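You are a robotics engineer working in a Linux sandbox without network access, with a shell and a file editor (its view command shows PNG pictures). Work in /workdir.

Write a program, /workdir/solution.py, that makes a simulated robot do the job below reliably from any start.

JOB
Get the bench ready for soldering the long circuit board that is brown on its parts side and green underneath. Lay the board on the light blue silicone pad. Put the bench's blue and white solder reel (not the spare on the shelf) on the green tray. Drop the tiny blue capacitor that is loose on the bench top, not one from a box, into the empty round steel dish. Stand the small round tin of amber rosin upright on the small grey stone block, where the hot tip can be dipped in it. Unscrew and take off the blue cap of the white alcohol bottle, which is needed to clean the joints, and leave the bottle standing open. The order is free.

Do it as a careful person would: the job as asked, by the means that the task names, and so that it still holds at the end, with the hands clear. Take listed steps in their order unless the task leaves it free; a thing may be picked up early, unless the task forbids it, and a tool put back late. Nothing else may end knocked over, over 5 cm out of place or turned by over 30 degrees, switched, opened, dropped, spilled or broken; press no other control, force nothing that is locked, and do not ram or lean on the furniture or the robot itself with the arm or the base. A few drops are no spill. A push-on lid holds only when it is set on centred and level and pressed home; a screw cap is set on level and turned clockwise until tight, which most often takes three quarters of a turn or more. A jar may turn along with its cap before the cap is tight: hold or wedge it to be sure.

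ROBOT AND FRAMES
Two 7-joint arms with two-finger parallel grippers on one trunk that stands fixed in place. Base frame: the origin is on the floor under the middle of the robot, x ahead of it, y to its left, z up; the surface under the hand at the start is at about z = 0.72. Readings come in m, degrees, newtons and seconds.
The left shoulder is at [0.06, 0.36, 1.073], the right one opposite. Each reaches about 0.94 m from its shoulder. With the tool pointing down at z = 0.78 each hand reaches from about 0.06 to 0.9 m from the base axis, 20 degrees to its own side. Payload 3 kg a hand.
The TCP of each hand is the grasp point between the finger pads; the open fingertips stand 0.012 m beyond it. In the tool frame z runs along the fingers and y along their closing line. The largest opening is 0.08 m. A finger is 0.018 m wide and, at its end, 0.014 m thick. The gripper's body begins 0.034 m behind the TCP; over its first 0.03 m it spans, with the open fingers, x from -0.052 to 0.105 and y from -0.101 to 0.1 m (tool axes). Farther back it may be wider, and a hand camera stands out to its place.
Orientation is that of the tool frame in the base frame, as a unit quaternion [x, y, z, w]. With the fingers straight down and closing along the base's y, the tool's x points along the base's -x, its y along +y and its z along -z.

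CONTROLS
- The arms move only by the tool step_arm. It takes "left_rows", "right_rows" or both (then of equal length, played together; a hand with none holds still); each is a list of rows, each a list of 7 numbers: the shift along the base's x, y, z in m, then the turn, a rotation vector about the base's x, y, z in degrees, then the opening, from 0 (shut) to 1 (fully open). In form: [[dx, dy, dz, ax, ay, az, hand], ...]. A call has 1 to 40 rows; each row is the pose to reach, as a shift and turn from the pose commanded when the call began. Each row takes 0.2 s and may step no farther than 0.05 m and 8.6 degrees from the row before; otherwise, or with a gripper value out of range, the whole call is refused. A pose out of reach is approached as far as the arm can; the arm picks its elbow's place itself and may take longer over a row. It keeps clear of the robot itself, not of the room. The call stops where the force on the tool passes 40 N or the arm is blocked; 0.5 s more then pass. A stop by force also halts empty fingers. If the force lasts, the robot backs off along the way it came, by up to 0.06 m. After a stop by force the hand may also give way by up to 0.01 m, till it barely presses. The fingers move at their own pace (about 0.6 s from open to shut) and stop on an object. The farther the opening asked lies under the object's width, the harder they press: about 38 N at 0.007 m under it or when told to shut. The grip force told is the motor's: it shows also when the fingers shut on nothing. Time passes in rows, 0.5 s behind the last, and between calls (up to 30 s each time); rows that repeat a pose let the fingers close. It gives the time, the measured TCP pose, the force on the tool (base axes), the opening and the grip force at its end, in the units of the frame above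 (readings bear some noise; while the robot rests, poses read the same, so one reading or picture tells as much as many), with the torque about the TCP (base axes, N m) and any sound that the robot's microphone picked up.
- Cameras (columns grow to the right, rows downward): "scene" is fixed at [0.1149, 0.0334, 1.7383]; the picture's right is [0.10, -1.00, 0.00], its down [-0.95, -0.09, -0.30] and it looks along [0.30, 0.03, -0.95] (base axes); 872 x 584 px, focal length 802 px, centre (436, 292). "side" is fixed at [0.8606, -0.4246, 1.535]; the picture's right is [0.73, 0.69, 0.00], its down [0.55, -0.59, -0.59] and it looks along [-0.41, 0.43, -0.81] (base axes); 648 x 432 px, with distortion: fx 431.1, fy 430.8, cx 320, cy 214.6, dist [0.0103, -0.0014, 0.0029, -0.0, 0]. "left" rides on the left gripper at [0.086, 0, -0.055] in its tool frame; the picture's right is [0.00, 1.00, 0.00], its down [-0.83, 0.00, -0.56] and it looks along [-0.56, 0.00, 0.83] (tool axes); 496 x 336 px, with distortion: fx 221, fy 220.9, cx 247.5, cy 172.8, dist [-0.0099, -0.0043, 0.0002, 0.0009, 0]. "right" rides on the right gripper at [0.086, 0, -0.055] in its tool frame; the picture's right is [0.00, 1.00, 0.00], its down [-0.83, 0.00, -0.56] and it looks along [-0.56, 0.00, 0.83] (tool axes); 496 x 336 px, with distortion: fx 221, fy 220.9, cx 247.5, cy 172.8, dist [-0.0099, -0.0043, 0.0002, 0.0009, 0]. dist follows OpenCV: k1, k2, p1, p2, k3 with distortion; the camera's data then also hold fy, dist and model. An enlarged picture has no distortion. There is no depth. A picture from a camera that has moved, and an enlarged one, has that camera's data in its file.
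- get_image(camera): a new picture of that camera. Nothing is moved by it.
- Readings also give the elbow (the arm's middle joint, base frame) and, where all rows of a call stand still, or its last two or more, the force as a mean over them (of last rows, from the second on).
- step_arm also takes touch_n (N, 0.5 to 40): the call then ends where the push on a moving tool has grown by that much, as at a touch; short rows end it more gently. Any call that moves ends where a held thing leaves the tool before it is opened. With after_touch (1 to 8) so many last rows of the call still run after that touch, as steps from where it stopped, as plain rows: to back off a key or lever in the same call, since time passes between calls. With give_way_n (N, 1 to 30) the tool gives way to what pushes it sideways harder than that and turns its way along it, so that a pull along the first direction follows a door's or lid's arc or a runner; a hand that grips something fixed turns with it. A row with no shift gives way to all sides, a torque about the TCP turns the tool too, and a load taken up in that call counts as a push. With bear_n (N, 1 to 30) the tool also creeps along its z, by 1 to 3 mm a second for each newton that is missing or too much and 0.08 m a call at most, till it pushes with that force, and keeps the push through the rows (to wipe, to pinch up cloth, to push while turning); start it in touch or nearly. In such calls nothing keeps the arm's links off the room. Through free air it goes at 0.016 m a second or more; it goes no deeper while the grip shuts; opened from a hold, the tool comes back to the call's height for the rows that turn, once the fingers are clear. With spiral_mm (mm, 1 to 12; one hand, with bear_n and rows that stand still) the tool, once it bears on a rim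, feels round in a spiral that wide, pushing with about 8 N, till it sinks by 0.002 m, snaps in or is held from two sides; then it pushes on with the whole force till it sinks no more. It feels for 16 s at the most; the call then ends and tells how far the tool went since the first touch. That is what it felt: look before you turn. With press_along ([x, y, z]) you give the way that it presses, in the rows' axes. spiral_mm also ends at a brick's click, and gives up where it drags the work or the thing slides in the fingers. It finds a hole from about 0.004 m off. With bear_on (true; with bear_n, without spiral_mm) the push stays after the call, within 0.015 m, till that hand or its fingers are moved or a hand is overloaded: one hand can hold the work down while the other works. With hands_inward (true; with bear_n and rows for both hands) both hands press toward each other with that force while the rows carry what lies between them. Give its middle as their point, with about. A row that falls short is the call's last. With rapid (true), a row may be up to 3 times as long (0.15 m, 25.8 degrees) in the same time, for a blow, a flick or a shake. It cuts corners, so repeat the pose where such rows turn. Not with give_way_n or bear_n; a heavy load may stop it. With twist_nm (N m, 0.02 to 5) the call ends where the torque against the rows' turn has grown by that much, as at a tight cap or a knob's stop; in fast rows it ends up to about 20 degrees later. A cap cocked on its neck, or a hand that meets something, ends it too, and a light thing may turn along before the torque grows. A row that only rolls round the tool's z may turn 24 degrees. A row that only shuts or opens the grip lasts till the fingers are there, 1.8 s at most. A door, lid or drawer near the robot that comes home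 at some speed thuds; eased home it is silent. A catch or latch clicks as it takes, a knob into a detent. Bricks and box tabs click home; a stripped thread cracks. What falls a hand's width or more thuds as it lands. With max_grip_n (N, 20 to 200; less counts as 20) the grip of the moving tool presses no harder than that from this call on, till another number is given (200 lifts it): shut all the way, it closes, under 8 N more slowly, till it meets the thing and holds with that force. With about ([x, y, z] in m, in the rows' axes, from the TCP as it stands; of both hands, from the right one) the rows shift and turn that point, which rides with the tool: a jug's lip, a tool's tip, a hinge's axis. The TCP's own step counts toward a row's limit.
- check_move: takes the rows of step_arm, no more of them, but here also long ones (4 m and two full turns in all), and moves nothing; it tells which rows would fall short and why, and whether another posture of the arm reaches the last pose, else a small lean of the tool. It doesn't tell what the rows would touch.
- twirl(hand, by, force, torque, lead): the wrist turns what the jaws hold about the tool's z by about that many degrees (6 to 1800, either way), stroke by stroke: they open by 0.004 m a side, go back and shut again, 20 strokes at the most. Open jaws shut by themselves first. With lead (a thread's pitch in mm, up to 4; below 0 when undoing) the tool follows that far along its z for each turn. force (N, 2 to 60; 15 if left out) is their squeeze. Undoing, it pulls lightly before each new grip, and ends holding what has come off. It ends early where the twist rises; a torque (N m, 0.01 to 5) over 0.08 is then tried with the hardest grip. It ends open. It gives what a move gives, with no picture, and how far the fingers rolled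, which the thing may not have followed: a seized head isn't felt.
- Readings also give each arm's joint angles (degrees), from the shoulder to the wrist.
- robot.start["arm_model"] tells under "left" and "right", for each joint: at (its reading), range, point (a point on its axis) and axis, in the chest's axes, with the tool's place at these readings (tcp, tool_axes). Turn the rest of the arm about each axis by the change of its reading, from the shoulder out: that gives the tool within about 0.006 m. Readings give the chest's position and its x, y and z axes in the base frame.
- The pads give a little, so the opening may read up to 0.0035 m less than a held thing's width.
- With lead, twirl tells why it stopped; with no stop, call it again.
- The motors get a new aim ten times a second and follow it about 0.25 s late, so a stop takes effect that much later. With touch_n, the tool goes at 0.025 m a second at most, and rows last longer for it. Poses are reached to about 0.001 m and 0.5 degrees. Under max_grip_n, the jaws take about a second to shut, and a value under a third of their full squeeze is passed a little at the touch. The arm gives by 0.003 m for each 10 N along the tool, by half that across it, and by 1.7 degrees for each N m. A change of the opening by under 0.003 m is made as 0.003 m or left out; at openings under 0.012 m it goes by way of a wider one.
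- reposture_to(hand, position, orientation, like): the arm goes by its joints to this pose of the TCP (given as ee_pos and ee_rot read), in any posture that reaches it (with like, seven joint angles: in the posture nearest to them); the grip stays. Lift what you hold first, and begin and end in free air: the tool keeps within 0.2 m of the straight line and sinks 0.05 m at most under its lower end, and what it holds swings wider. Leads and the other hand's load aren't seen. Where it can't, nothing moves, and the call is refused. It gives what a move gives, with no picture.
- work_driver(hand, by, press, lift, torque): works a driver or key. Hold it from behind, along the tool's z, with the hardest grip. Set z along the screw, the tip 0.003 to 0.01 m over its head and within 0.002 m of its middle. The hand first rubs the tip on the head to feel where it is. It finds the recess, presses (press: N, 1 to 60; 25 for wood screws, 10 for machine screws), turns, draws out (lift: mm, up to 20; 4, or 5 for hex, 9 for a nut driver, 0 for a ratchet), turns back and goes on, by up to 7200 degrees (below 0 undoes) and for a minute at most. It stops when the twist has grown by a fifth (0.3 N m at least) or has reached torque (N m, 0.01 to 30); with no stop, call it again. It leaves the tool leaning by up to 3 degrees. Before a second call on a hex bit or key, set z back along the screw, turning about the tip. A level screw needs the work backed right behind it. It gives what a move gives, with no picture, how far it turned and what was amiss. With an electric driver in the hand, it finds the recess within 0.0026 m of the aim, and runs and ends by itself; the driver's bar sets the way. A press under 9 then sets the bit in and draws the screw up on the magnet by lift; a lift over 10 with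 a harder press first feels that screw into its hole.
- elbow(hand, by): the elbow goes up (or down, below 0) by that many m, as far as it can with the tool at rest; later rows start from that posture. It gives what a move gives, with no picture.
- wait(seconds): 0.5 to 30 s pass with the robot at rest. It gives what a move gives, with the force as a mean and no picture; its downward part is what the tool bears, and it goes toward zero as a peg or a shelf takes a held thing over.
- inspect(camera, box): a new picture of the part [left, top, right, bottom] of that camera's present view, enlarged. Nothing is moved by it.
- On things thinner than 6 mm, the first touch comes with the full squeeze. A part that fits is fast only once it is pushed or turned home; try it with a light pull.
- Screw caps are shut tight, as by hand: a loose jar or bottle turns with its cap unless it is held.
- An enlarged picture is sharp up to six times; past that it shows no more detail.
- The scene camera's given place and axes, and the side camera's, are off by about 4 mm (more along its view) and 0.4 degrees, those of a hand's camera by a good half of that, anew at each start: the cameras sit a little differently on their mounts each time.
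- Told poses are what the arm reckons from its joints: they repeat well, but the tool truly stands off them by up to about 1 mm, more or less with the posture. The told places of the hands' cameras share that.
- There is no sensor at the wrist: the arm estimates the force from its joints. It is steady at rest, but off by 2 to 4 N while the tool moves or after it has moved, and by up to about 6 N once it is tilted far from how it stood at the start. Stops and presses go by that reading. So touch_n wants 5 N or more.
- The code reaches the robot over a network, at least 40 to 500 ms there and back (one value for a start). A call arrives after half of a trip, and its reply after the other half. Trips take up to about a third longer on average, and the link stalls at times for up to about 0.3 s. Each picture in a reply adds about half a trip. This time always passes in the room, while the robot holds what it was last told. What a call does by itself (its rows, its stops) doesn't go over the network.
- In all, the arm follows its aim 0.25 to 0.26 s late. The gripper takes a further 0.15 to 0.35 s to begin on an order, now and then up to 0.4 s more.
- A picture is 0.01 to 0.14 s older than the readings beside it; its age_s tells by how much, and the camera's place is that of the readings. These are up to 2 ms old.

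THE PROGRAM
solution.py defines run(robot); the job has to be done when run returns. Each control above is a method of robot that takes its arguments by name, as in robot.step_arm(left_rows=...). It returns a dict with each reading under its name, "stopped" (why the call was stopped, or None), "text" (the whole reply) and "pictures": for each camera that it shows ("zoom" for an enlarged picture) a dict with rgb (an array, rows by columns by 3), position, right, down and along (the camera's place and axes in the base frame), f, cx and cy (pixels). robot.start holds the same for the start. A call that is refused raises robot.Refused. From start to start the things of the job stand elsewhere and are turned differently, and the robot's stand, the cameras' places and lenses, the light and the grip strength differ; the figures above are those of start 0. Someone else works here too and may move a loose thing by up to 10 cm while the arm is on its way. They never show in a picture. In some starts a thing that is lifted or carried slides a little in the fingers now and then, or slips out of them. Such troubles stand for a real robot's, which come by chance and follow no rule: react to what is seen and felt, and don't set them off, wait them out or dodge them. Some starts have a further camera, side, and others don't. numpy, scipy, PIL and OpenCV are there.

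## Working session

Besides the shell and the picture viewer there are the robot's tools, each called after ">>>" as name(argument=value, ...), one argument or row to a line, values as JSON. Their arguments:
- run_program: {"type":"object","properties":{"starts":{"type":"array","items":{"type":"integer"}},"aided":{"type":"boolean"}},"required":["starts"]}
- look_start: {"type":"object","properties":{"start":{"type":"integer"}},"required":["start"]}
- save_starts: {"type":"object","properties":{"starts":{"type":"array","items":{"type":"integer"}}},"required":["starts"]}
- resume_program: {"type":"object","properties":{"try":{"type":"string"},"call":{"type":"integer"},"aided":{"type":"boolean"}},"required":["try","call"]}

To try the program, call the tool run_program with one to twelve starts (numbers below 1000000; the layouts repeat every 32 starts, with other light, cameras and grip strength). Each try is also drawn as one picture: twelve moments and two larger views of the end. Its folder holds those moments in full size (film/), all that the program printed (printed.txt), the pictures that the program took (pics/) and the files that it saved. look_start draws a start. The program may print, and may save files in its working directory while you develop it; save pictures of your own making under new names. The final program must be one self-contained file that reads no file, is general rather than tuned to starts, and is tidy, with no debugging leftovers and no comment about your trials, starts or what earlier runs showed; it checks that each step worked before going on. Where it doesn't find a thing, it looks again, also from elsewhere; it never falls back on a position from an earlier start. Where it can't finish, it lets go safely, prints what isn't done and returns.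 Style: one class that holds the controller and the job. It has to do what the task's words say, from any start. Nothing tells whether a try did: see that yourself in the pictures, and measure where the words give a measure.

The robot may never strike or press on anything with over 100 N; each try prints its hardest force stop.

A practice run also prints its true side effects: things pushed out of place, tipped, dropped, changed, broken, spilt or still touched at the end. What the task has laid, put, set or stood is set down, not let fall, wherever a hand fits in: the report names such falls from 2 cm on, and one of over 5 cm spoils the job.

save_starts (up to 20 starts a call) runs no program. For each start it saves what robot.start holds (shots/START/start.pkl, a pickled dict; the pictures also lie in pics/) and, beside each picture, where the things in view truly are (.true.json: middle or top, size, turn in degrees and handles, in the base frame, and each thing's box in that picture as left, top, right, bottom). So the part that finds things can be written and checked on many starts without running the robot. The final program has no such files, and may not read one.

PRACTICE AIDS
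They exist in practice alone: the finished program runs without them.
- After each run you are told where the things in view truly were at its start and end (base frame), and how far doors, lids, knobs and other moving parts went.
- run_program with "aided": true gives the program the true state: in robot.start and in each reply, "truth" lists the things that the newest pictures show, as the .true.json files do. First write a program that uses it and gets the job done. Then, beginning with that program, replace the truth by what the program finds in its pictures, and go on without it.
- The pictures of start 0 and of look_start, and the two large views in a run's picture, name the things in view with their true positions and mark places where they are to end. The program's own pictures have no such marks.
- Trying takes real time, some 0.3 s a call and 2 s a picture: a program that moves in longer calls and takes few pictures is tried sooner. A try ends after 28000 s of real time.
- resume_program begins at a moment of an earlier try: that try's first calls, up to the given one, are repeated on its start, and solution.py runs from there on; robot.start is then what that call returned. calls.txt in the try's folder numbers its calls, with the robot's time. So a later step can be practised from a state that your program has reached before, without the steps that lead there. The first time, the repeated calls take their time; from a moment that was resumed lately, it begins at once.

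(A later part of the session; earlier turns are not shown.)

>>> run_program(
  starts=[128,129,130,131,132,135,136,137,139,141],
)

```text
start 128: the program ran to its end; ended at 332 s after 180 calls; force stops 0; side effects: none; picture: runs/015_start128/film.png
truly, at the start (base frame, m): green control board middle [0.382, 0.1, 0.728], turned 72.0 degrees; blue silicone heat pad middle [0.454, -0.119, 0.724], turned 45.0 degrees; solder reel middle [0.542, -0.064, 0.73], turned -92.0 degrees; green tray top [0.478, -0.275, 0.722], turned 6.0 degrees; new blue capacitor middle [0.509, 0.138, 0.726], turned 145.0 degrees; steel dish middle [0.436, 0.375, 0.736], turned -1.0 degrees; rosin tin middle [0.557, 0.128, 0.732], turned -54.0 degrees; grey abrasive block middle [0.73, -0.205, 0.727], turned 145.0 degrees; alcohol bottle middle [0.502, 0.012, 0.781], turned 179.0 degrees; alcohol bottle cap middle [0.502, 0.012, 0.838], turned 179.0 degrees; green tray middle [0.478, -0.275, 0.727], turned 6.0 degrees; gun trigger middle [0.701, 0.225, 0.746], slid to -0.0 (shut 0.0, open 0.005); black test probe middle [0.627, 0.337, 0.725], turned -100.0 degrees; red test probe middle [0.647, 0.319, 0.725], turned -93.0 degrees; soldering gun middle [0.713, 0.214, 0.746], turned 84.0 degrees; soldering gun cord middle [0.709, -0.291, 0.725]
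truly, at the end (base frame, m): green control board middle [0.454, -0.119, 0.736], turned 134.0 degrees; blue silicone heat pad middle [0.454, -0.119, 0.724], turned 45.0 degrees; solder reel middle [0.473, -0.285, 0.732], turned -120.0 degrees; green tray top [0.478, -0.275, 0.722], turned 6.0 degrees; new blue capacitor middle [0.437, 0.373, 0.73], turned 178.0 degrees; steel dish middle [0.436, 0.375, 0.736], turned -1.0 degrees; rosin tin middle [0.728, -0.203, 0.746], turned -84.0 degrees; grey abrasive block middle [0.73, -0.205, 0.727], turned 145.0 degrees; alcohol bottle middle [0.501, 0.013, 0.781], turned 177.0 degrees
truly, parts that move: gun trigger slides from 0 (shut) to 5 (open) mm: -0 at the start, -0 to -0 on the way, -0 at the end; right crocodile clip turns from 0 (shut) to 24 (open) degrees: -0 at the start, -0 to -0 on the way, -0 at the end; right clip arm turns from 0 (shut) to 60 (open) degrees: -0 at the start, -0 to -0 on the way, -0 at the end; long-nose pliers handle turns from 0 (shut) to 38 (open) degrees: -0 at the start, -0 to -0 on the way, -0 at the end; red socket switch turns from -12 (shut) to 12 (open) degrees: 12 at the start, 12 to 12 on the way, 12 at the end
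The bench is ready.

start 129: the program ran to its end; ended at 325 s after 179 calls; force stops 0; side effects: none; picture: runs/015_start129/film.png
truly, at the start (base frame, m): green control board middle [0.411, 0.23, 0.728], turned 26.0 degrees; blue silicone heat pad middle [0.353, -0.049, 0.724], turned 103.0 degrees; solder reel middle [0.452, -0.137, 0.73], turned -178.0 degrees; green tray top [0.428, -0.246, 0.722], turned 2.0 degrees; new blue capacitor middle [0.563, 0.414, 0.726], turned -123.0 degrees; steel dish middle [0.451, 0.391, 0.736], turned 171.0 degrees; rosin tin middle [0.621, -0.033, 0.732], turned 0.0 degrees; grey abrasive block middle [0.746, -0.362, 0.727], turned 169.0 degrees; alcohol bottle middle [0.499, 0.058, 0.781], turned 161.0 degrees; alcohol bottle cap middle [0.499, 0.058, 0.838], turned 161.0 degrees; gun trigger middle [0.68, 0.239, 0.746], slid to -0.0 (shut 0.0, open 0.005); soldering gun cord middle [0.658, -0.276, 0.725]; red test probe middle [0.632, 0.337, 0.725], turned -97.0 degrees; soldering gun middle [0.692, 0.228, 0.746], turned 81.0 degrees; black test probe middle [0.613, 0.356, 0.725], turned -104.0 degrees; green tray middle [0.428, -0.246, 0.727], turned 2.0 degrees
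truly, at the end (base frame, m): green control board middle [0.353, -0.049, 0.736], turned 12.0 degrees; blue silicone heat pad middle [0.353, -0.049, 0.724], turned 103.0 degrees; solder reel middle [0.416, -0.242, 0.732], turned 156.0 degrees; green tray top [0.428, -0.246, 0.722], turned 2.0 degrees; new blue capacitor middle [0.452, 0.393, 0.73], turned -126.0 degrees; steel dish middle [0.451, 0.391, 0.736], turned 171.0 degrees; rosin tin middle [0.744, -0.363, 0.746], turned -29.0 degrees; grey abrasive block middle [0.746, -0.362, 0.727], turned 169.0 degrees; alcohol bottle middle [0.499, 0.058, 0.781], turned 161.0 degrees
truly, parts that move: gun trigger slides from 0 (shut) to 5 (open) mm: -0 at the start, -0 to -0 on the way, -0 at the end; right crocodile clip turns from 0 (shut) to 24 (open) degrees: -0 at the start, -0 to -0 on the way, -0 at the end; right clip arm turns from 0 (shut) to 60 (open) degrees: -0 at the start, -0 to -0 on the way, -0 at the end; tweezers leg turns from 0 (shut) to 3 (open) degrees: -0 at the start, -0 to -0 on the way, -0 at the end; red socket switch turns from -12 (shut) to 12 (open) degrees: 12 at the start, 12 to 12 on the way, 12 at the end; desk fan vanes turns from 0 (shut) to 180 (open) degrees: 0 at the start, 0 to 0 on the way, 0 at the end
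The bench is ready.

start 130: the program ran to its end; ended at 344 s after 179 calls; force stops 0; side effects: none; picture: runs/015_start130/film.png
truly, at the start (base frame, m): green control board middle [0.417, 0.162, 0.728], turned -170.0 degrees; blue silicone heat pad middle [0.415, 0.03, 0.724], turned -106.0 degrees; solder reel middle [0.542, -0.067, 0.73], turned 170.0 degrees; green tray top [0.482, -0.245, 0.722], turned 2.0 degrees; new blue capacitor middle [0.37, 0.272, 0.726], turned 19.0 degrees; steel dish middle [0.487, 0.365, 0.736], turned -52.0 degrees; rosin tin middle [0.555, -0.138, 0.732], turned 178.0 degrees; grey abrasive block middle [0.671, -0.194, 0.727], turned 38.0 degrees; alcohol bottle middle [0.454, -0.114, 0.781], turned -1.0 degrees; gun trigger middle [0.735, 0.241, 0.746], slid to -0.0 (shut 0.0, open 0.005); alcohol bottle cap middle [0.454, -0.114, 0.838], turned -1.0 degrees; red test probe middle [0.686, 0.338, 0.725], turned -97.0 degrees; soldering gun middle [0.746, 0.23, 0.746], turned 81.0 degrees; black test probe middle [0.668, 0.358, 0.725], turned -104.0 degrees; green tray middle [0.482, -0.245, 0.727], turned 2.0 degrees; blue screwdriver middle [0.902, 0.257, 0.726], turned -4.0 degrees
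truly, at the end (base frame, m): green control board middle [0.415, 0.031, 0.736], turned 165.0 degrees; blue silicone heat pad middle [0.415, 0.03, 0.724], turned -106.0 degrees; solder reel middle [0.477, -0.239, 0.732], turned 133.0 degrees; green tray top [0.482, -0.245, 0.722], turned 2.0 degrees; new blue capacitor middle [0.495, 0.361, 0.73], turned 34.0 degrees; steel dish middle [0.488, 0.364, 0.736], turned -53.0 degrees; rosin tin middle [0.672, -0.193, 0.746], turned -137.0 degrees; grey abrasive block middle [0.671, -0.193, 0.727], turned 38.0 degrees; alcohol bottle middle [0.455, -0.114, 0.781], turned 6.0 degrees
truly, parts that move: gun trigger slides from 0 (shut) to 5 (open) mm: -0 at the start, -0 to -0 on the way, -0 at the end; long-nose pliers handle turns from 0 (shut) to 38 (open) degrees: -0 at the start, -0 to -0 on the way, -0 at the end; tweezers leg turns from 0 (shut) to 3 (open) degrees: -0 at the start, -0 to -0 on the way, -0 at the end; right crocodile clip turns from 0 (shut) to 24 (open) degrees: -0 at the start, -0 to -0 on the way, -0 at the end; red socket switch turns from -12 (shut) to 12 (open) degrees: 12 at the start, 12 to 12 on the way, 12 at the end
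The bench is ready.

start 131: the program ran to its end; ended at 353 s after 183 calls; force stops 0; side effects: none; picture: runs/015_start131/film.png
truly, at the start (base frame, m): green control board middle [0.496, 0.125, 0.728], turned -107.0 degrees; blue silicone heat pad middle [0.403, -0.067, 0.724], turned -122.0 degrees; solder reel middle [0.584, -0.062, 0.73], turned -120.0 degrees; green tray top [0.499, -0.199, 0.722], turned 6.0 degrees; new blue capacitor middle [0.641, 0.496, 0.726], turned -113.0 degrees; steel dish middle [0.424, 0.44, 0.736], turned 118.0 degrees; rosin tin middle [0.776, 0.024, 0.732], turned -3.0 degrees; grey abrasive block middle [0.622, -0.249, 0.727], turned 93.0 degrees; alcohol bottle middle [0.37, 0.228, 0.781], turned 151.0 degrees; alcohol bottle cap middle [0.37, 0.228, 0.838], turned 151.0 degrees; black test probe middle [0.641, 0.415, 0.725], turned -100.0 degrees; red test probe middle [0.661, 0.397, 0.725], turned -93.0 degrees; gun trigger middle [0.716, 0.304, 0.746], slid to -0.0 (shut 0.0, open 0.005); green tray middle [0.499, -0.199, 0.727], turned 6.0 degrees; soldering gun middle [0.728, 0.293, 0.746], turned 85.0 degrees; soldering gun cord middle [0.73, -0.212, 0.725]
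truly, at the end (base frame, m): green control board middle [0.407, -0.065, 0.736], turned 163.0 degrees; blue silicone heat pad middle [0.403, -0.067, 0.724], turned -122.0 degrees; solder reel middle [0.492, -0.207, 0.732], turned -136.0 degrees; green tray top [0.499, -0.199, 0.722], turned 6.0 degrees; new blue capacitor middle [0.425, 0.442, 0.73], turned -128.0 degrees; steel dish middle [0.425, 0.44, 0.736], turned 118.0 degrees; rosin tin middle [0.621, -0.247, 0.746], turned -3.0 degrees; grey abrasive block middle [0.622, -0.249, 0.727], turned 93.0 degrees; alcohol bottle middle [0.369, 0.228, 0.781], turned 150.0 degrees
truly, parts that move: gun trigger slides from 0 (shut) to 5 (open) mm: -0 at the start, -0 to -0 on the way, -0 at the end; tweezers leg turns from 0 (shut) to 3 (open) degrees: -0 at the start, -0 to -0 on the way, -0 at the end; red socket switch turns from -12 (shut) to 12 (open) degrees: 12 at the start, 12 to 12 on the way, 12 at the end
The bench is ready.

start 132: the program ran to its end; ended at 560 s after 260 calls; force stops 0; side effects: none; picture: runs/015_start132/film.png
truly, at the start (base frame, m): green control board middle [0.341, 0.11, 0.728], turned -154.0 degrees; blue silicone heat pad middle [0.354, -0.164, 0.724], turned -150.0 degrees; solder reel middle [0.458, -0.195, 0.73], turned 74.0 degrees; green tray top [0.406, -0.32, 0.722], turned 2.0 degrees; new blue capacitor middle [0.389, 0.304, 0.726], turned -3.0 degrees; steel dish middle [0.319, 0.278, 0.736], turned -85.0 degrees; rosin tin middle [0.689, -0.027, 0.732], turned 95.0 degrees; grey abrasive block middle [0.79, -0.29, 0.727], turned -111.0 degrees; alcohol bottle middle [0.475, -0.105, 0.781], turned -122.0 degrees; gun trigger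 middle [0.659, 0.165, 0.746], slid to -0.0 (shut 0.0, open 0.005); red test probe middle [0.611, 0.263, 0.725], turned -97.0 degrees; black test probe middle [0.592, 0.282, 0.725], turned -104.0 degrees; soldering gun middle [0.67, 0.154, 0.746], turned 80.0 degrees; alcohol bottle cap middle [0.475, -0.105, 0.838], turned -122.0 degrees; soldering gun cord middle [0.636, -0.35, 0.725]; bulged capacitor middle [0.306, 0.1, 0.728], turned -154.0 degrees
truly, at the end (base frame, m): green control board middle [0.357, -0.165, 0.736], turned 149.0 degrees; blue silicone heat pad middle [0.354, -0.164, 0.724], turned -150.0 degrees; solder reel middle [0.404, -0.309, 0.732], turned 95.0 degrees; green tray top [0.406, -0.32, 0.722], turned 2.0 degrees; new blue capacitor middle [0.38, 0.199, 0.73], turned 27.0 degrees; steel dish middle [0.381, 0.199, 0.736], turned -85.0 degrees; rosin tin middle [0.79, -0.288, 0.746], turned 19.0 degrees; grey abrasive block middle [0.79, -0.29, 0.727], turned -111.0 degrees; alcohol bottle middle [0.474, -0.106, 0.781], turned -121.0 degrees
truly, parts that move: gun trigger slides from 0 (shut) to 5 (open) mm: -0 at the start, -0 to -0 on the way, -0 at the end; right crocodile clip turns from 0 (shut) to 24 (open) degrees: -0 at the start, -0 to -0 on the way, -0 at the end; right clip arm turns from 0 (shut) to 60 (open) degrees: -0 at the start, -0 to -0 on the way, -0 at the end; stand lens turns from 0 (shut) to 70 (open) degrees: 0 at the start, 0 to 0 on the way, 0 at the end; left crocodile clip turns from 0 (shut) to 24 (open) degrees: -0 at the start, -0 to -0 on the way, -0 at the end; long-nose pliers handle turns from 0 (shut) to 38 (open) degrees: -0 at the start, -0 to -0 on the way, -0 at the end; tweezers leg turns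 from 0 (shut) to 3 (open) degrees: -0 at the start, -0 to -0 on the way, -0 at the end; red socket switch turns from -12 (shut) to 12 (open) degrees: 12 at the start, 12 to 12 on the way, 12 at the end
The bench is ready.

start 135: the program ran to its end; ended at 359 s after 179 calls; force stops 0; side effects: none; picture: runs/015_start135/film.png
truly, at the start (base frame, m): green control board middle [0.457, 0.102, 0.728], turned -42.0 degrees; blue silicone heat pad middle [0.393, -0.049, 0.724], turned -170.0 degrees; solder reel middle [0.513, -0.224, 0.73], turned 129.0 degrees; green tray top [0.452, -0.341, 0.722], turned -2.0 degrees; new blue capacitor middle [0.619, 0.221, 0.726], turned -44.0 degrees; steel dish middle [0.514, 0.265, 0.736], turned 43.0 degrees; rosin tin middle [0.585, 0.055, 0.732], turned 66.0 degrees; grey abrasive block middle [0.679, -0.362, 0.727], turned -45.0 degrees; alcohol bottle middle [0.523, -0.132, 0.781], turned 146.0 degrees; alcohol bottle cap middle [0.523, -0.132, 0.838], turned 146.0 degrees; gun trigger middle [0.739, 0.126, 0.746], slid to -0.0 (shut 0.0, open 0.005); bulged capacitor middle [0.48, 0.073, 0.728], turned -42.0 degrees; green tray middle [0.452, -0.341, 0.727], turned -2.0 degrees; red test probe middle [0.697, 0.227, 0.725], turned -101.0 degrees; soldering gun middle [0.749, 0.114, 0.746], turned 77.0 degrees; black test probe middle [0.68, 0.247, 0.725], turned -108.0 degrees
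truly, at the end (base frame, m): green control board middle [0.393, -0.049, 0.736], turned -80.0 degrees; blue silicone heat pad middle [0.393, -0.049, 0.724], turned -170.0 degrees; solder reel middle [0.446, -0.333, 0.732], turned 122.0 degrees; green tray top [0.452, -0.341, 0.722], turned -2.0 degrees; new blue capacitor middle [0.513, 0.265, 0.73], turned -46.0 degrees; steel dish middle [0.514, 0.265, 0.736], turned 43.0 degrees; rosin tin middle [0.679, -0.362, 0.746], turned 20.0 degrees; grey abrasive block middle [0.679, -0.362, 0.727], turned -45.0 degrees; alcohol bottle middle [0.524, -0.132, 0.781], turned 145.0 degrees
truly, parts that move: gun trigger slides from 0 (shut) to 5 (open) mm: -0 at the start, -0 to -0 on the way, -0 at the end; right crocodile clip turns from 0 (shut) to 24 (open) degrees: -0 at the start, -0 to -0 on the way, -0 at the end; long-nose pliers handle turns from 0 (shut) to 38 (open) degrees: -0 at the start, -0 to -0 on the way, -0 at the end; small pliers handle turns from 0 (shut) to 38 (open) degrees: -0 at the start, -0 to -0 on the way, -0 at the end; tweezers leg turns from 0 (shut) to 3 (open) degrees: -0 at the start, -0 to -0 on the way, -0 at the end
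The bench is ready.

start 136: the program ran to its end; ended at 359 s after 183 calls; force stops 0; side effects: none; picture: runs/015_start136/film.png
truly, at the start (base frame, m): green control board middle [0.431, 0.196, 0.728], turned -59.0 degrees; blue silicone heat pad middle [0.422, -0.054, 0.724], turned -101.0 degrees; solder reel middle [0.464, -0.165, 0.73], turned 7.0 degrees; green tray top [0.485, -0.265, 0.722], turned 2.0 degrees; new blue capacitor middle [0.501, 0.38, 0.726], turned 25.0 degrees; steel dish middle [0.421, 0.357, 0.736], turned -133.0 degrees; rosin tin middle [0.582, -0.135, 0.732], turned -67.0 degrees; grey abrasive block middle [0.615, -0.236, 0.727], turned 47.0 degrees; alcohol bottle middle [0.383, 0.049, 0.781], turned -160.0 degrees; alcohol bottle cap middle [0.383, 0.049, 0.838], turned -160.0 degrees; bulged capacitor middle [0.444, 0.162, 0.728], turned -59.0 degrees; soldering gun cord middle [0.715, -0.296, 0.725]; gun trigger middle [0.738, 0.22, 0.746], slid to -0.0 (shut 0.0, open 0.005); green tray middle [0.485, -0.265, 0.727], turned 2.0 degrees; black test probe middle [0.672, 0.336, 0.725], turned -104.0 degrees; red test probe middle [0.69, 0.317, 0.725], turned -97.0 degrees
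truly, at the end (base frame, m): green control board middle [0.421, -0.055, 0.736], turned 169.0 degrees; blue silicone heat pad middle [0.422, -0.054, 0.724], turned -101.0 degrees; solder reel middle [0.48, -0.283, 0.732], turned -118.0 degrees; green tray top [0.486, -0.27, 0.722], turned 4.0 degrees; new blue capacitor middle [0.418, 0.358, 0.73], turned -11.0 degrees; steel dish middle [0.421, 0.357, 0.736], turned -133.0 degrees; rosin tin middle [0.613, -0.237, 0.746], turned -83.0 degrees; grey abrasive block middle [0.615, -0.236, 0.727], turned 47.0 degrees; alcohol bottle middle [0.381, 0.049, 0.781], turned -159.0 degrees
truly, parts that move: gun trigger slides from 0 (shut) to 5 (open) mm: -0 at the start, -0 to -0 on the way, -0 at the end; right crocodile clip turns from 0 (shut) to 24 (open) degrees: -0 at the start, -0 to -0 on the way, -0 at the end; long-nose pliers handle turns from 0 (shut) to 38 (open) degrees: -0 at the start, -0 to -0 on the way, -0 at the end; red socket switch turns from -12 (shut) to 12 (open) degrees: 12 at the start, 12 to 12 on the way, 12 at the end
The bench is ready.

start 137: the program ran to its end; ended at 385 s after 211 calls; force stops 0; side effects: none; picture: runs/015_start137/film.png
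truly, at the start (base frame, m): green control board middle [0.49, 0.151, 0.728], turned 175.0 degrees; blue silicone heat pad middle [0.568, -0.178, 0.724], turned -164.0 degrees; solder reel middle [0.578, 0.012, 0.73], turned 172.0 degrees; green tray top [0.465, -0.336, 0.722], turned -3.0 degrees; new blue capacitor middle [0.772, 0.266, 0.726], turned -98.0 degrees; steel dish middle [0.538, 0.237, 0.736], turned -14.0 degrees; rosin tin middle [0.826, -0.261, 0.732], turned -41.0 degrees; grey abrasive block middle [0.777, -0.198, 0.727], turned 91.0 degrees; alcohol bottle middle [0.418, 0.017, 0.781], turned -75.0 degrees; soldering gun cord middle [0.691, -0.387, 0.725]; alcohol bottle cap middle [0.418, 0.017, 0.838], turned -75.0 degrees; green tray middle [0.465, -0.336, 0.727], turned -3.0 degrees; bulged capacitor middle [0.455, 0.16, 0.728], turned 175.0 degrees; cleaning brush middle [0.739, -0.524, 0.727], turned -105.0 degrees; black test probe middle [0.705, 0.247, 0.725], turned -109.0 degrees; red test probe middle [0.722, 0.226, 0.725], turned -102.0 degrees
truly, at the end (base frame, m): green control board middle [0.569, -0.179, 0.736], turned 105.0 degrees; blue silicone heat pad middle [0.568, -0.178, 0.724], turned -164.0 degrees; solder reel middle [0.464, -0.324, 0.732], turned 103.0 degrees; green tray top [0.465, -0.336, 0.722], turned -3.0 degrees; new blue capacitor middle [0.536, 0.234, 0.73], turned -92.0 degrees; steel dish middle [0.538, 0.237, 0.736], turned -14.0 degrees; rosin tin middle [0.776, -0.197, 0.746], turned -42.0 degrees; grey abrasive block middle [0.777, -0.197, 0.727], turned 91.0 degrees; alcohol bottle middle [0.418, 0.019, 0.781], turned -75.0 degrees
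truly, parts that move: gun trigger slides from 0 (shut) to 5 (open) mm: -0 at the start, -0 to -0 on the way, -0 at the end; tweezers leg turns from 0 (shut) to 3 (open) degrees: -0 at the start, -0 to -0 on the way, -0 at the end
The bench is ready.

start 139: the program ran to its end; ended at 396 s after 182 calls; force stops 1, the hardest at 40 N; side effects: none; picture: runs/015_start139/film.png
truly, at the start (base frame, m): green control board middle [0.425, 0.125, 0.728], turned -62.0 degrees; blue silicone heat pad middle [0.427, -0.118, 0.724], turned 176.0 degrees; solder reel middle [0.531, -0.14, 0.73], turned -15.0 degrees; green tray top [0.474, -0.283, 0.722], turned 7.0 degrees; steel dish middle [0.47, 0.291, 0.736], turned -153.0 degrees; rosin tin middle [0.809, -0.225, 0.732], turned -155.0 degrees; grey abrasive block middle [0.912, -0.094, 0.727], turned -7.0 degrees; alcohol bottle middle [0.54, 0.032, 0.781], turned -17.0 degrees; gun trigger middle [0.688, 0.221, 0.746], slid to -0.0 (shut 0.0, open 0.005); red test probe middle [0.632, 0.314, 0.725], turned -92.0 degrees; black test probe middle [0.612, 0.332, 0.725], turned -99.0 degrees; alcohol bottle cap middle [0.54, 0.032, 0.838], turned -17.0 degrees; soldering gun middle [0.7, 0.211, 0.746], turned 85.0 degrees; blue screwdriver middle [0.854, 0.249, 0.726], turned 0.0 degrees; soldering gun cord middle [0.706, -0.295, 0.725]; green tray middle [0.474, -0.283, 0.727], turned 7.0 degrees
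truly, at the end (base frame, m): green control board middle [0.44, -0.118, 0.736], turned -95.0 degrees; blue silicone heat pad middle [0.427, -0.118, 0.724], turned 176.0 degrees; solder reel middle [0.483, -0.289, 0.732], turned -34.0 degrees; green tray top [0.474, -0.283, 0.722], turned 7.0 degrees; steel dish middle [0.47, 0.292, 0.736], turned -153.0 degrees; rosin tin middle [0.911, -0.092, 0.746], turned -125.0 degrees; grey abrasive block middle [0.912, -0.094, 0.727], turned -7.0 degrees; alcohol bottle middle [0.541, 0.031, 0.781], turned -17.0 degrees
truly, parts that move: gun trigger slides from 0 (shut) to 5 (open) mm: -0 at the start, -0 to -0 on the way, -0 at the end; long-nose pliers handle turns from 0 (shut) to 38 (open) degrees: -0 at the start, -0 to -0 on the way, -0 at the end; right crocodile clip turns from 0 (shut) to 24 (open) degrees: -0 at the start, -0 to -0 on the way, -0 at the end; right clip arm turns from 0 (shut) to 60 (open) degrees: -0 at the start, -0 to -0 on the way, -0 at the end; tweezers leg turns from 0 (shut) to 3 (open) degrees: -0 at the start, -0 to -0 on the way, -0 at the end; red socket switch turns from -12 (shut) to 12 (open) degrees: 12 at the start, 12 to 12 on the way, 12 at the end
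The bench is ready.

start 141: the program ran to its end; ended at 341 s after 182 calls; force stops 0; side effects: none; picture: runs/015_start141/film.png
truly, at the start (base frame, m): green control board middle [0.513, 0.065, 0.728], turned -48.0 degrees; blue silicone heat pad middle [0.393, -0.147, 0.724], turned 134.0 degrees; solder reel middle [0.515, -0.179, 0.73], turned 29.0 degrees; green tray top [0.426, -0.332, 0.722], turned -6.0 degrees; new blue capacitor middle [0.399, 0.073, 0.726], turned 177.0 degrees; steel dish middle [0.438, 0.333, 0.736], turned -151.0 degrees; rosin tin middle [0.808, -0.203, 0.732], turned 128.0 degrees; grey abrasive block middle [0.697, -0.112, 0.727], turned -34.0 degrees; alcohol bottle middle [0.544, -0.096, 0.781], turned 3.0 degrees; black test probe middle [0.698, 0.237, 0.725], turned -112.0 degrees; red test probe middle [0.714, 0.215, 0.725], turned -105.0 degrees; gun trigger middle [0.747, 0.112, 0.746], slid to -0.0 (shut 0.0, open 0.005); alcohol bottle cap middle [0.544, -0.096, 0.838], turned 3.0 degrees; soldering gun middle [0.757, 0.099, 0.746], turned 72.0 degrees; soldering gun cord middle [0.649, -0.395, 0.725]; bulged capacitor middle [0.533, 0.034, 0.728], turned -48.0 degrees
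truly, at the end (base frame, m): green control board middle [0.395, -0.147, 0.736], turned -135.0 degrees; blue silicone heat pad middle [0.393, -0.147, 0.724], turned 134.0 degrees; solder reel middle [0.432, -0.32, 0.732], turned 61.0 degrees; green tray top [0.426, -0.332, 0.722], turned -6.0 degrees; new blue capacitor middle [0.437, 0.333, 0.73], turned -135.0 degrees; steel dish middle [0.438, 0.333, 0.736], turned -151.0 degrees; rosin tin middle [0.697, -0.113, 0.746], turned 159.0 degrees; grey abrasive block middle [0.697, -0.112, 0.727], turned -34.0 degrees; alcohol bottle middle [0.542, -0.096, 0.781], turned 2.0 degrees
truly, parts that move: gun trigger slides from 0 (shut) to 5 (open) mm: -0 at the start, -0 to -0 on the way, -0 at the end; tweezers leg turns from 0 (shut) to 3 (open) degrees: -0 at the start, -0 to -0 on the way, -0 at the end
The bench is ready.
```

View /workdir/runs/015_start139/film.png

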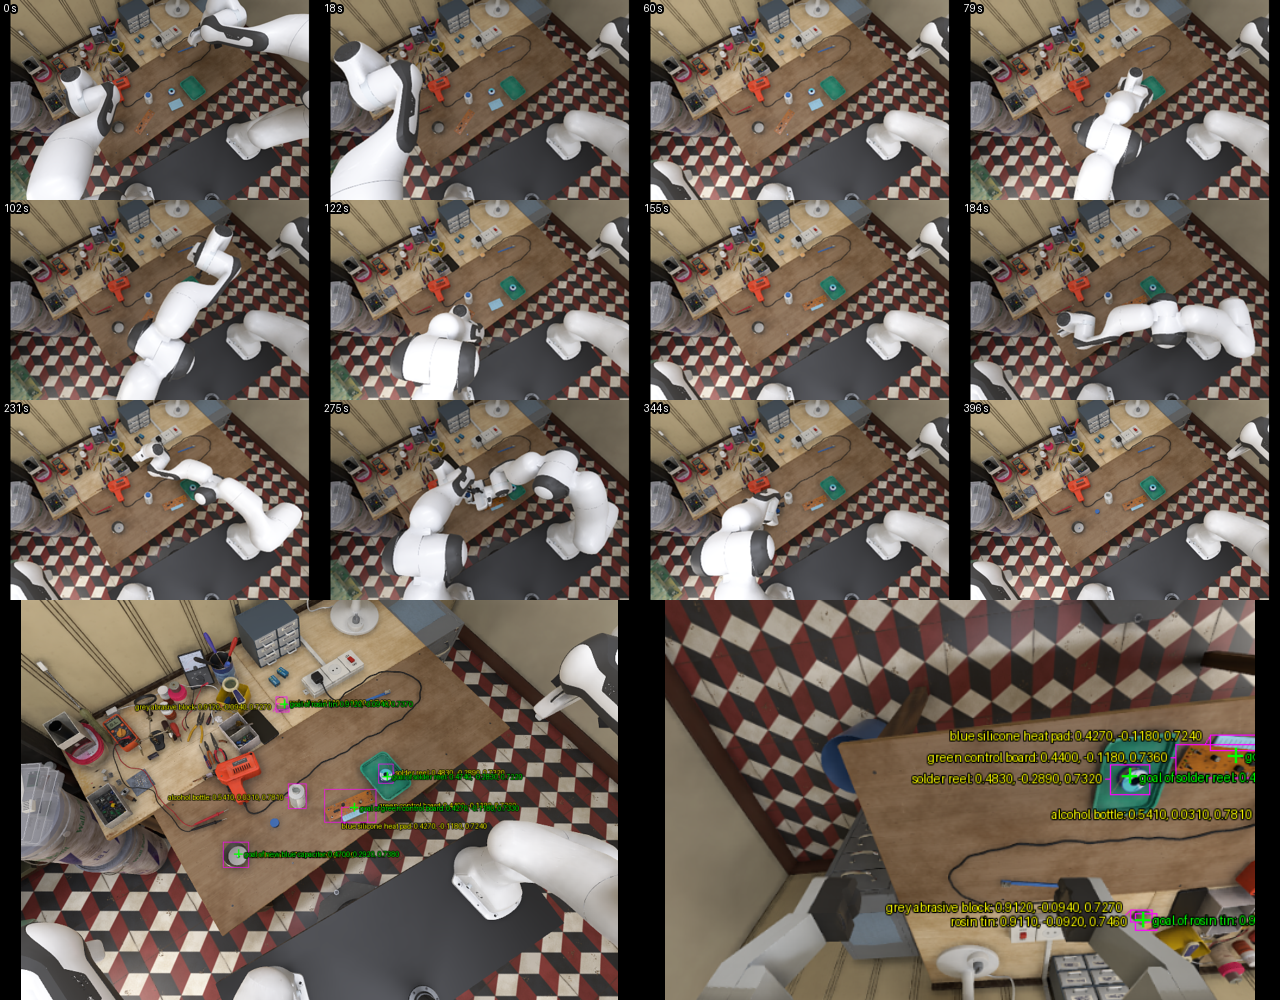

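```bash
cd /workdir/runs/015_start139 && ls . film && ls pics | wc -l && cut -c1-220 calls.txt | head -190 | grep -n -i "stop\|force" | head -20; sed -n 1,12p calls.txt | cut -c1-200
```

```text
.:
calls.txt
film
film.png
pics
printed.txt
solution.py

film:
00_0s.png
01_18s.png
02_60s.png
03_79s.png
04_102s.png
05_122s.png
06_155s.png
07_184s.png
08_231s.png
09_275s.png
10_344s.png
11_396s.png
114
1 0.2 s get_image
2 0.7 s get_image
3 3.4 s reposture_to
4 6.6 s reposture_to
5 7.0 s inspect
6 7.5 s inspect
7 11.0 s reposture_to
8 11.5 s inspect
9 11.9 s inspect
10 14.5 s reposture_to
11 14.9 s inspect
12 15.4 s inspect
```

```bash
cd /workdir && ls runs/015_start139/pics | head -130 | tr '\n' ' '; cat runs/015_start139/pics/$(ls runs/015_start139/pics | grep json | tail -1); cat dev/sheet.py; dev/use aided
```

```text
000_left.json 000_left.png 000_right.json 000_right.png 000_scene.json 000_scene.png 000_side.json 000_side.png 001_left.json 001_left.png 002_right.json 002_right.png 006_zoom.json 006_zoom.png 007_zoom.json 007_zoom.png 009_zoom.json 009_zoom.png 010_zoom.json 010_zoom.png 013_zoom.json 013_zoom.png 014_zoom.json 014_zoom.png 017_zoom.json 017_zoom.png 018_zoom.json 018_zoom.png 022_zoom.json 022_zoom.png 023_zoom.json 023_zoom.png 026_zoom.json 026_zoom.png 027_zoom.json 027_zoom.png 029_zoom.json 029_zoom.png 030_zoom.json 030_zoom.png 033_zoom.json 033_zoom.png 034_zoom.json 034_zoom.png 041_zoom.json 041_zoom.png 044_zoom.json 044_zoom.png 050_zoom.json 050_zoom.png 059_zoom.json 059_zoom.png 067_zoom.json 067_zoom.png 070_zoom.json 070_zoom.png 077_zoom.json 077_zoom.png 089_zoom.json 089_zoom.png 097_zoom.json 097_zoom.png 099_zoom.json 099_zoom.png 105_zoom.json 105_zoom.png 113_zoom.json 113_zoom.png 119_zoom.json 119_zoom.png 122_zoom.json 122_zoom.png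 128_zoom.json 128_zoom.png 136_zoom.json 136_zoom.png 141_zoom.json 141_zoom.png 145_zoom.json 145_zoom.png 149_zoom.json 149_zoom.png 193_zoom.json 193_zoom.png 194_zoom.json 194_zoom.png 196_zoom.json 196_zoom.png 197_zoom.json 197_zoom.png 200_zoom.json 200_zoom.png 201_zoom.json 201_zoom.png 203_zoom.json 203_zoom.png 204_zoom.json 204_zoom.png 207_zoom.json 207_zoom.png 208_zoom.json 208_zoom.png 210_zoom.json 210_zoom.png 211_zoom.json 211_zoom.png 214_zoom.json 214_zoom.png 215_zoom.json 215_zoom.png 217_zoom.json 217_zoom.png 218_zoom.json 218_zoom.png {"position": [0.4962, -0.1831, 1.2015], "right": [0.9658, 0.2596, -0.0009], "down": [0.227, -0.8429, 0.4878], "along": [0.1259, -0.4714, -0.873], "f": 315.6, "cx": 123.9, "cy": 256.1, "age_s": 0.041}import sys,cv2,numpy as np
def sheet(paths,out,cols=2,scale=1.0,labels=None):
    ims=[]
    for i,p in enumerate(paths):
        im=cv2.imread(p) if isinstance(p,str) else p.copy()
        im=cv2.resize(im,None,fx=scale,fy=scale,interpolation=cv2.INTER_AREA if scale<1 else cv2.INTER_CUBIC)
        if labels: cv2.putText(im,str(labels[i]),(5,18),cv2.FONT_HERSHEY_SIMPLEX,0.6,(0,255,255),2)
        ims.append(im)
    h=max(i.shape[0] for i in ims);w=max(i.shape[1] for i in ims)
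    rows=(len(ims)+cols-1)//cols
    S=np.zeros((rows*h,cols*w,3),np.uint8)
    for k,im in enumerate(ims):
        S[k//cols*h:k//cols*h+im.shape[0],k%cols*w:k%cols*w+im.shape[1]]=im
    cv2.imwrite(out,S)
```

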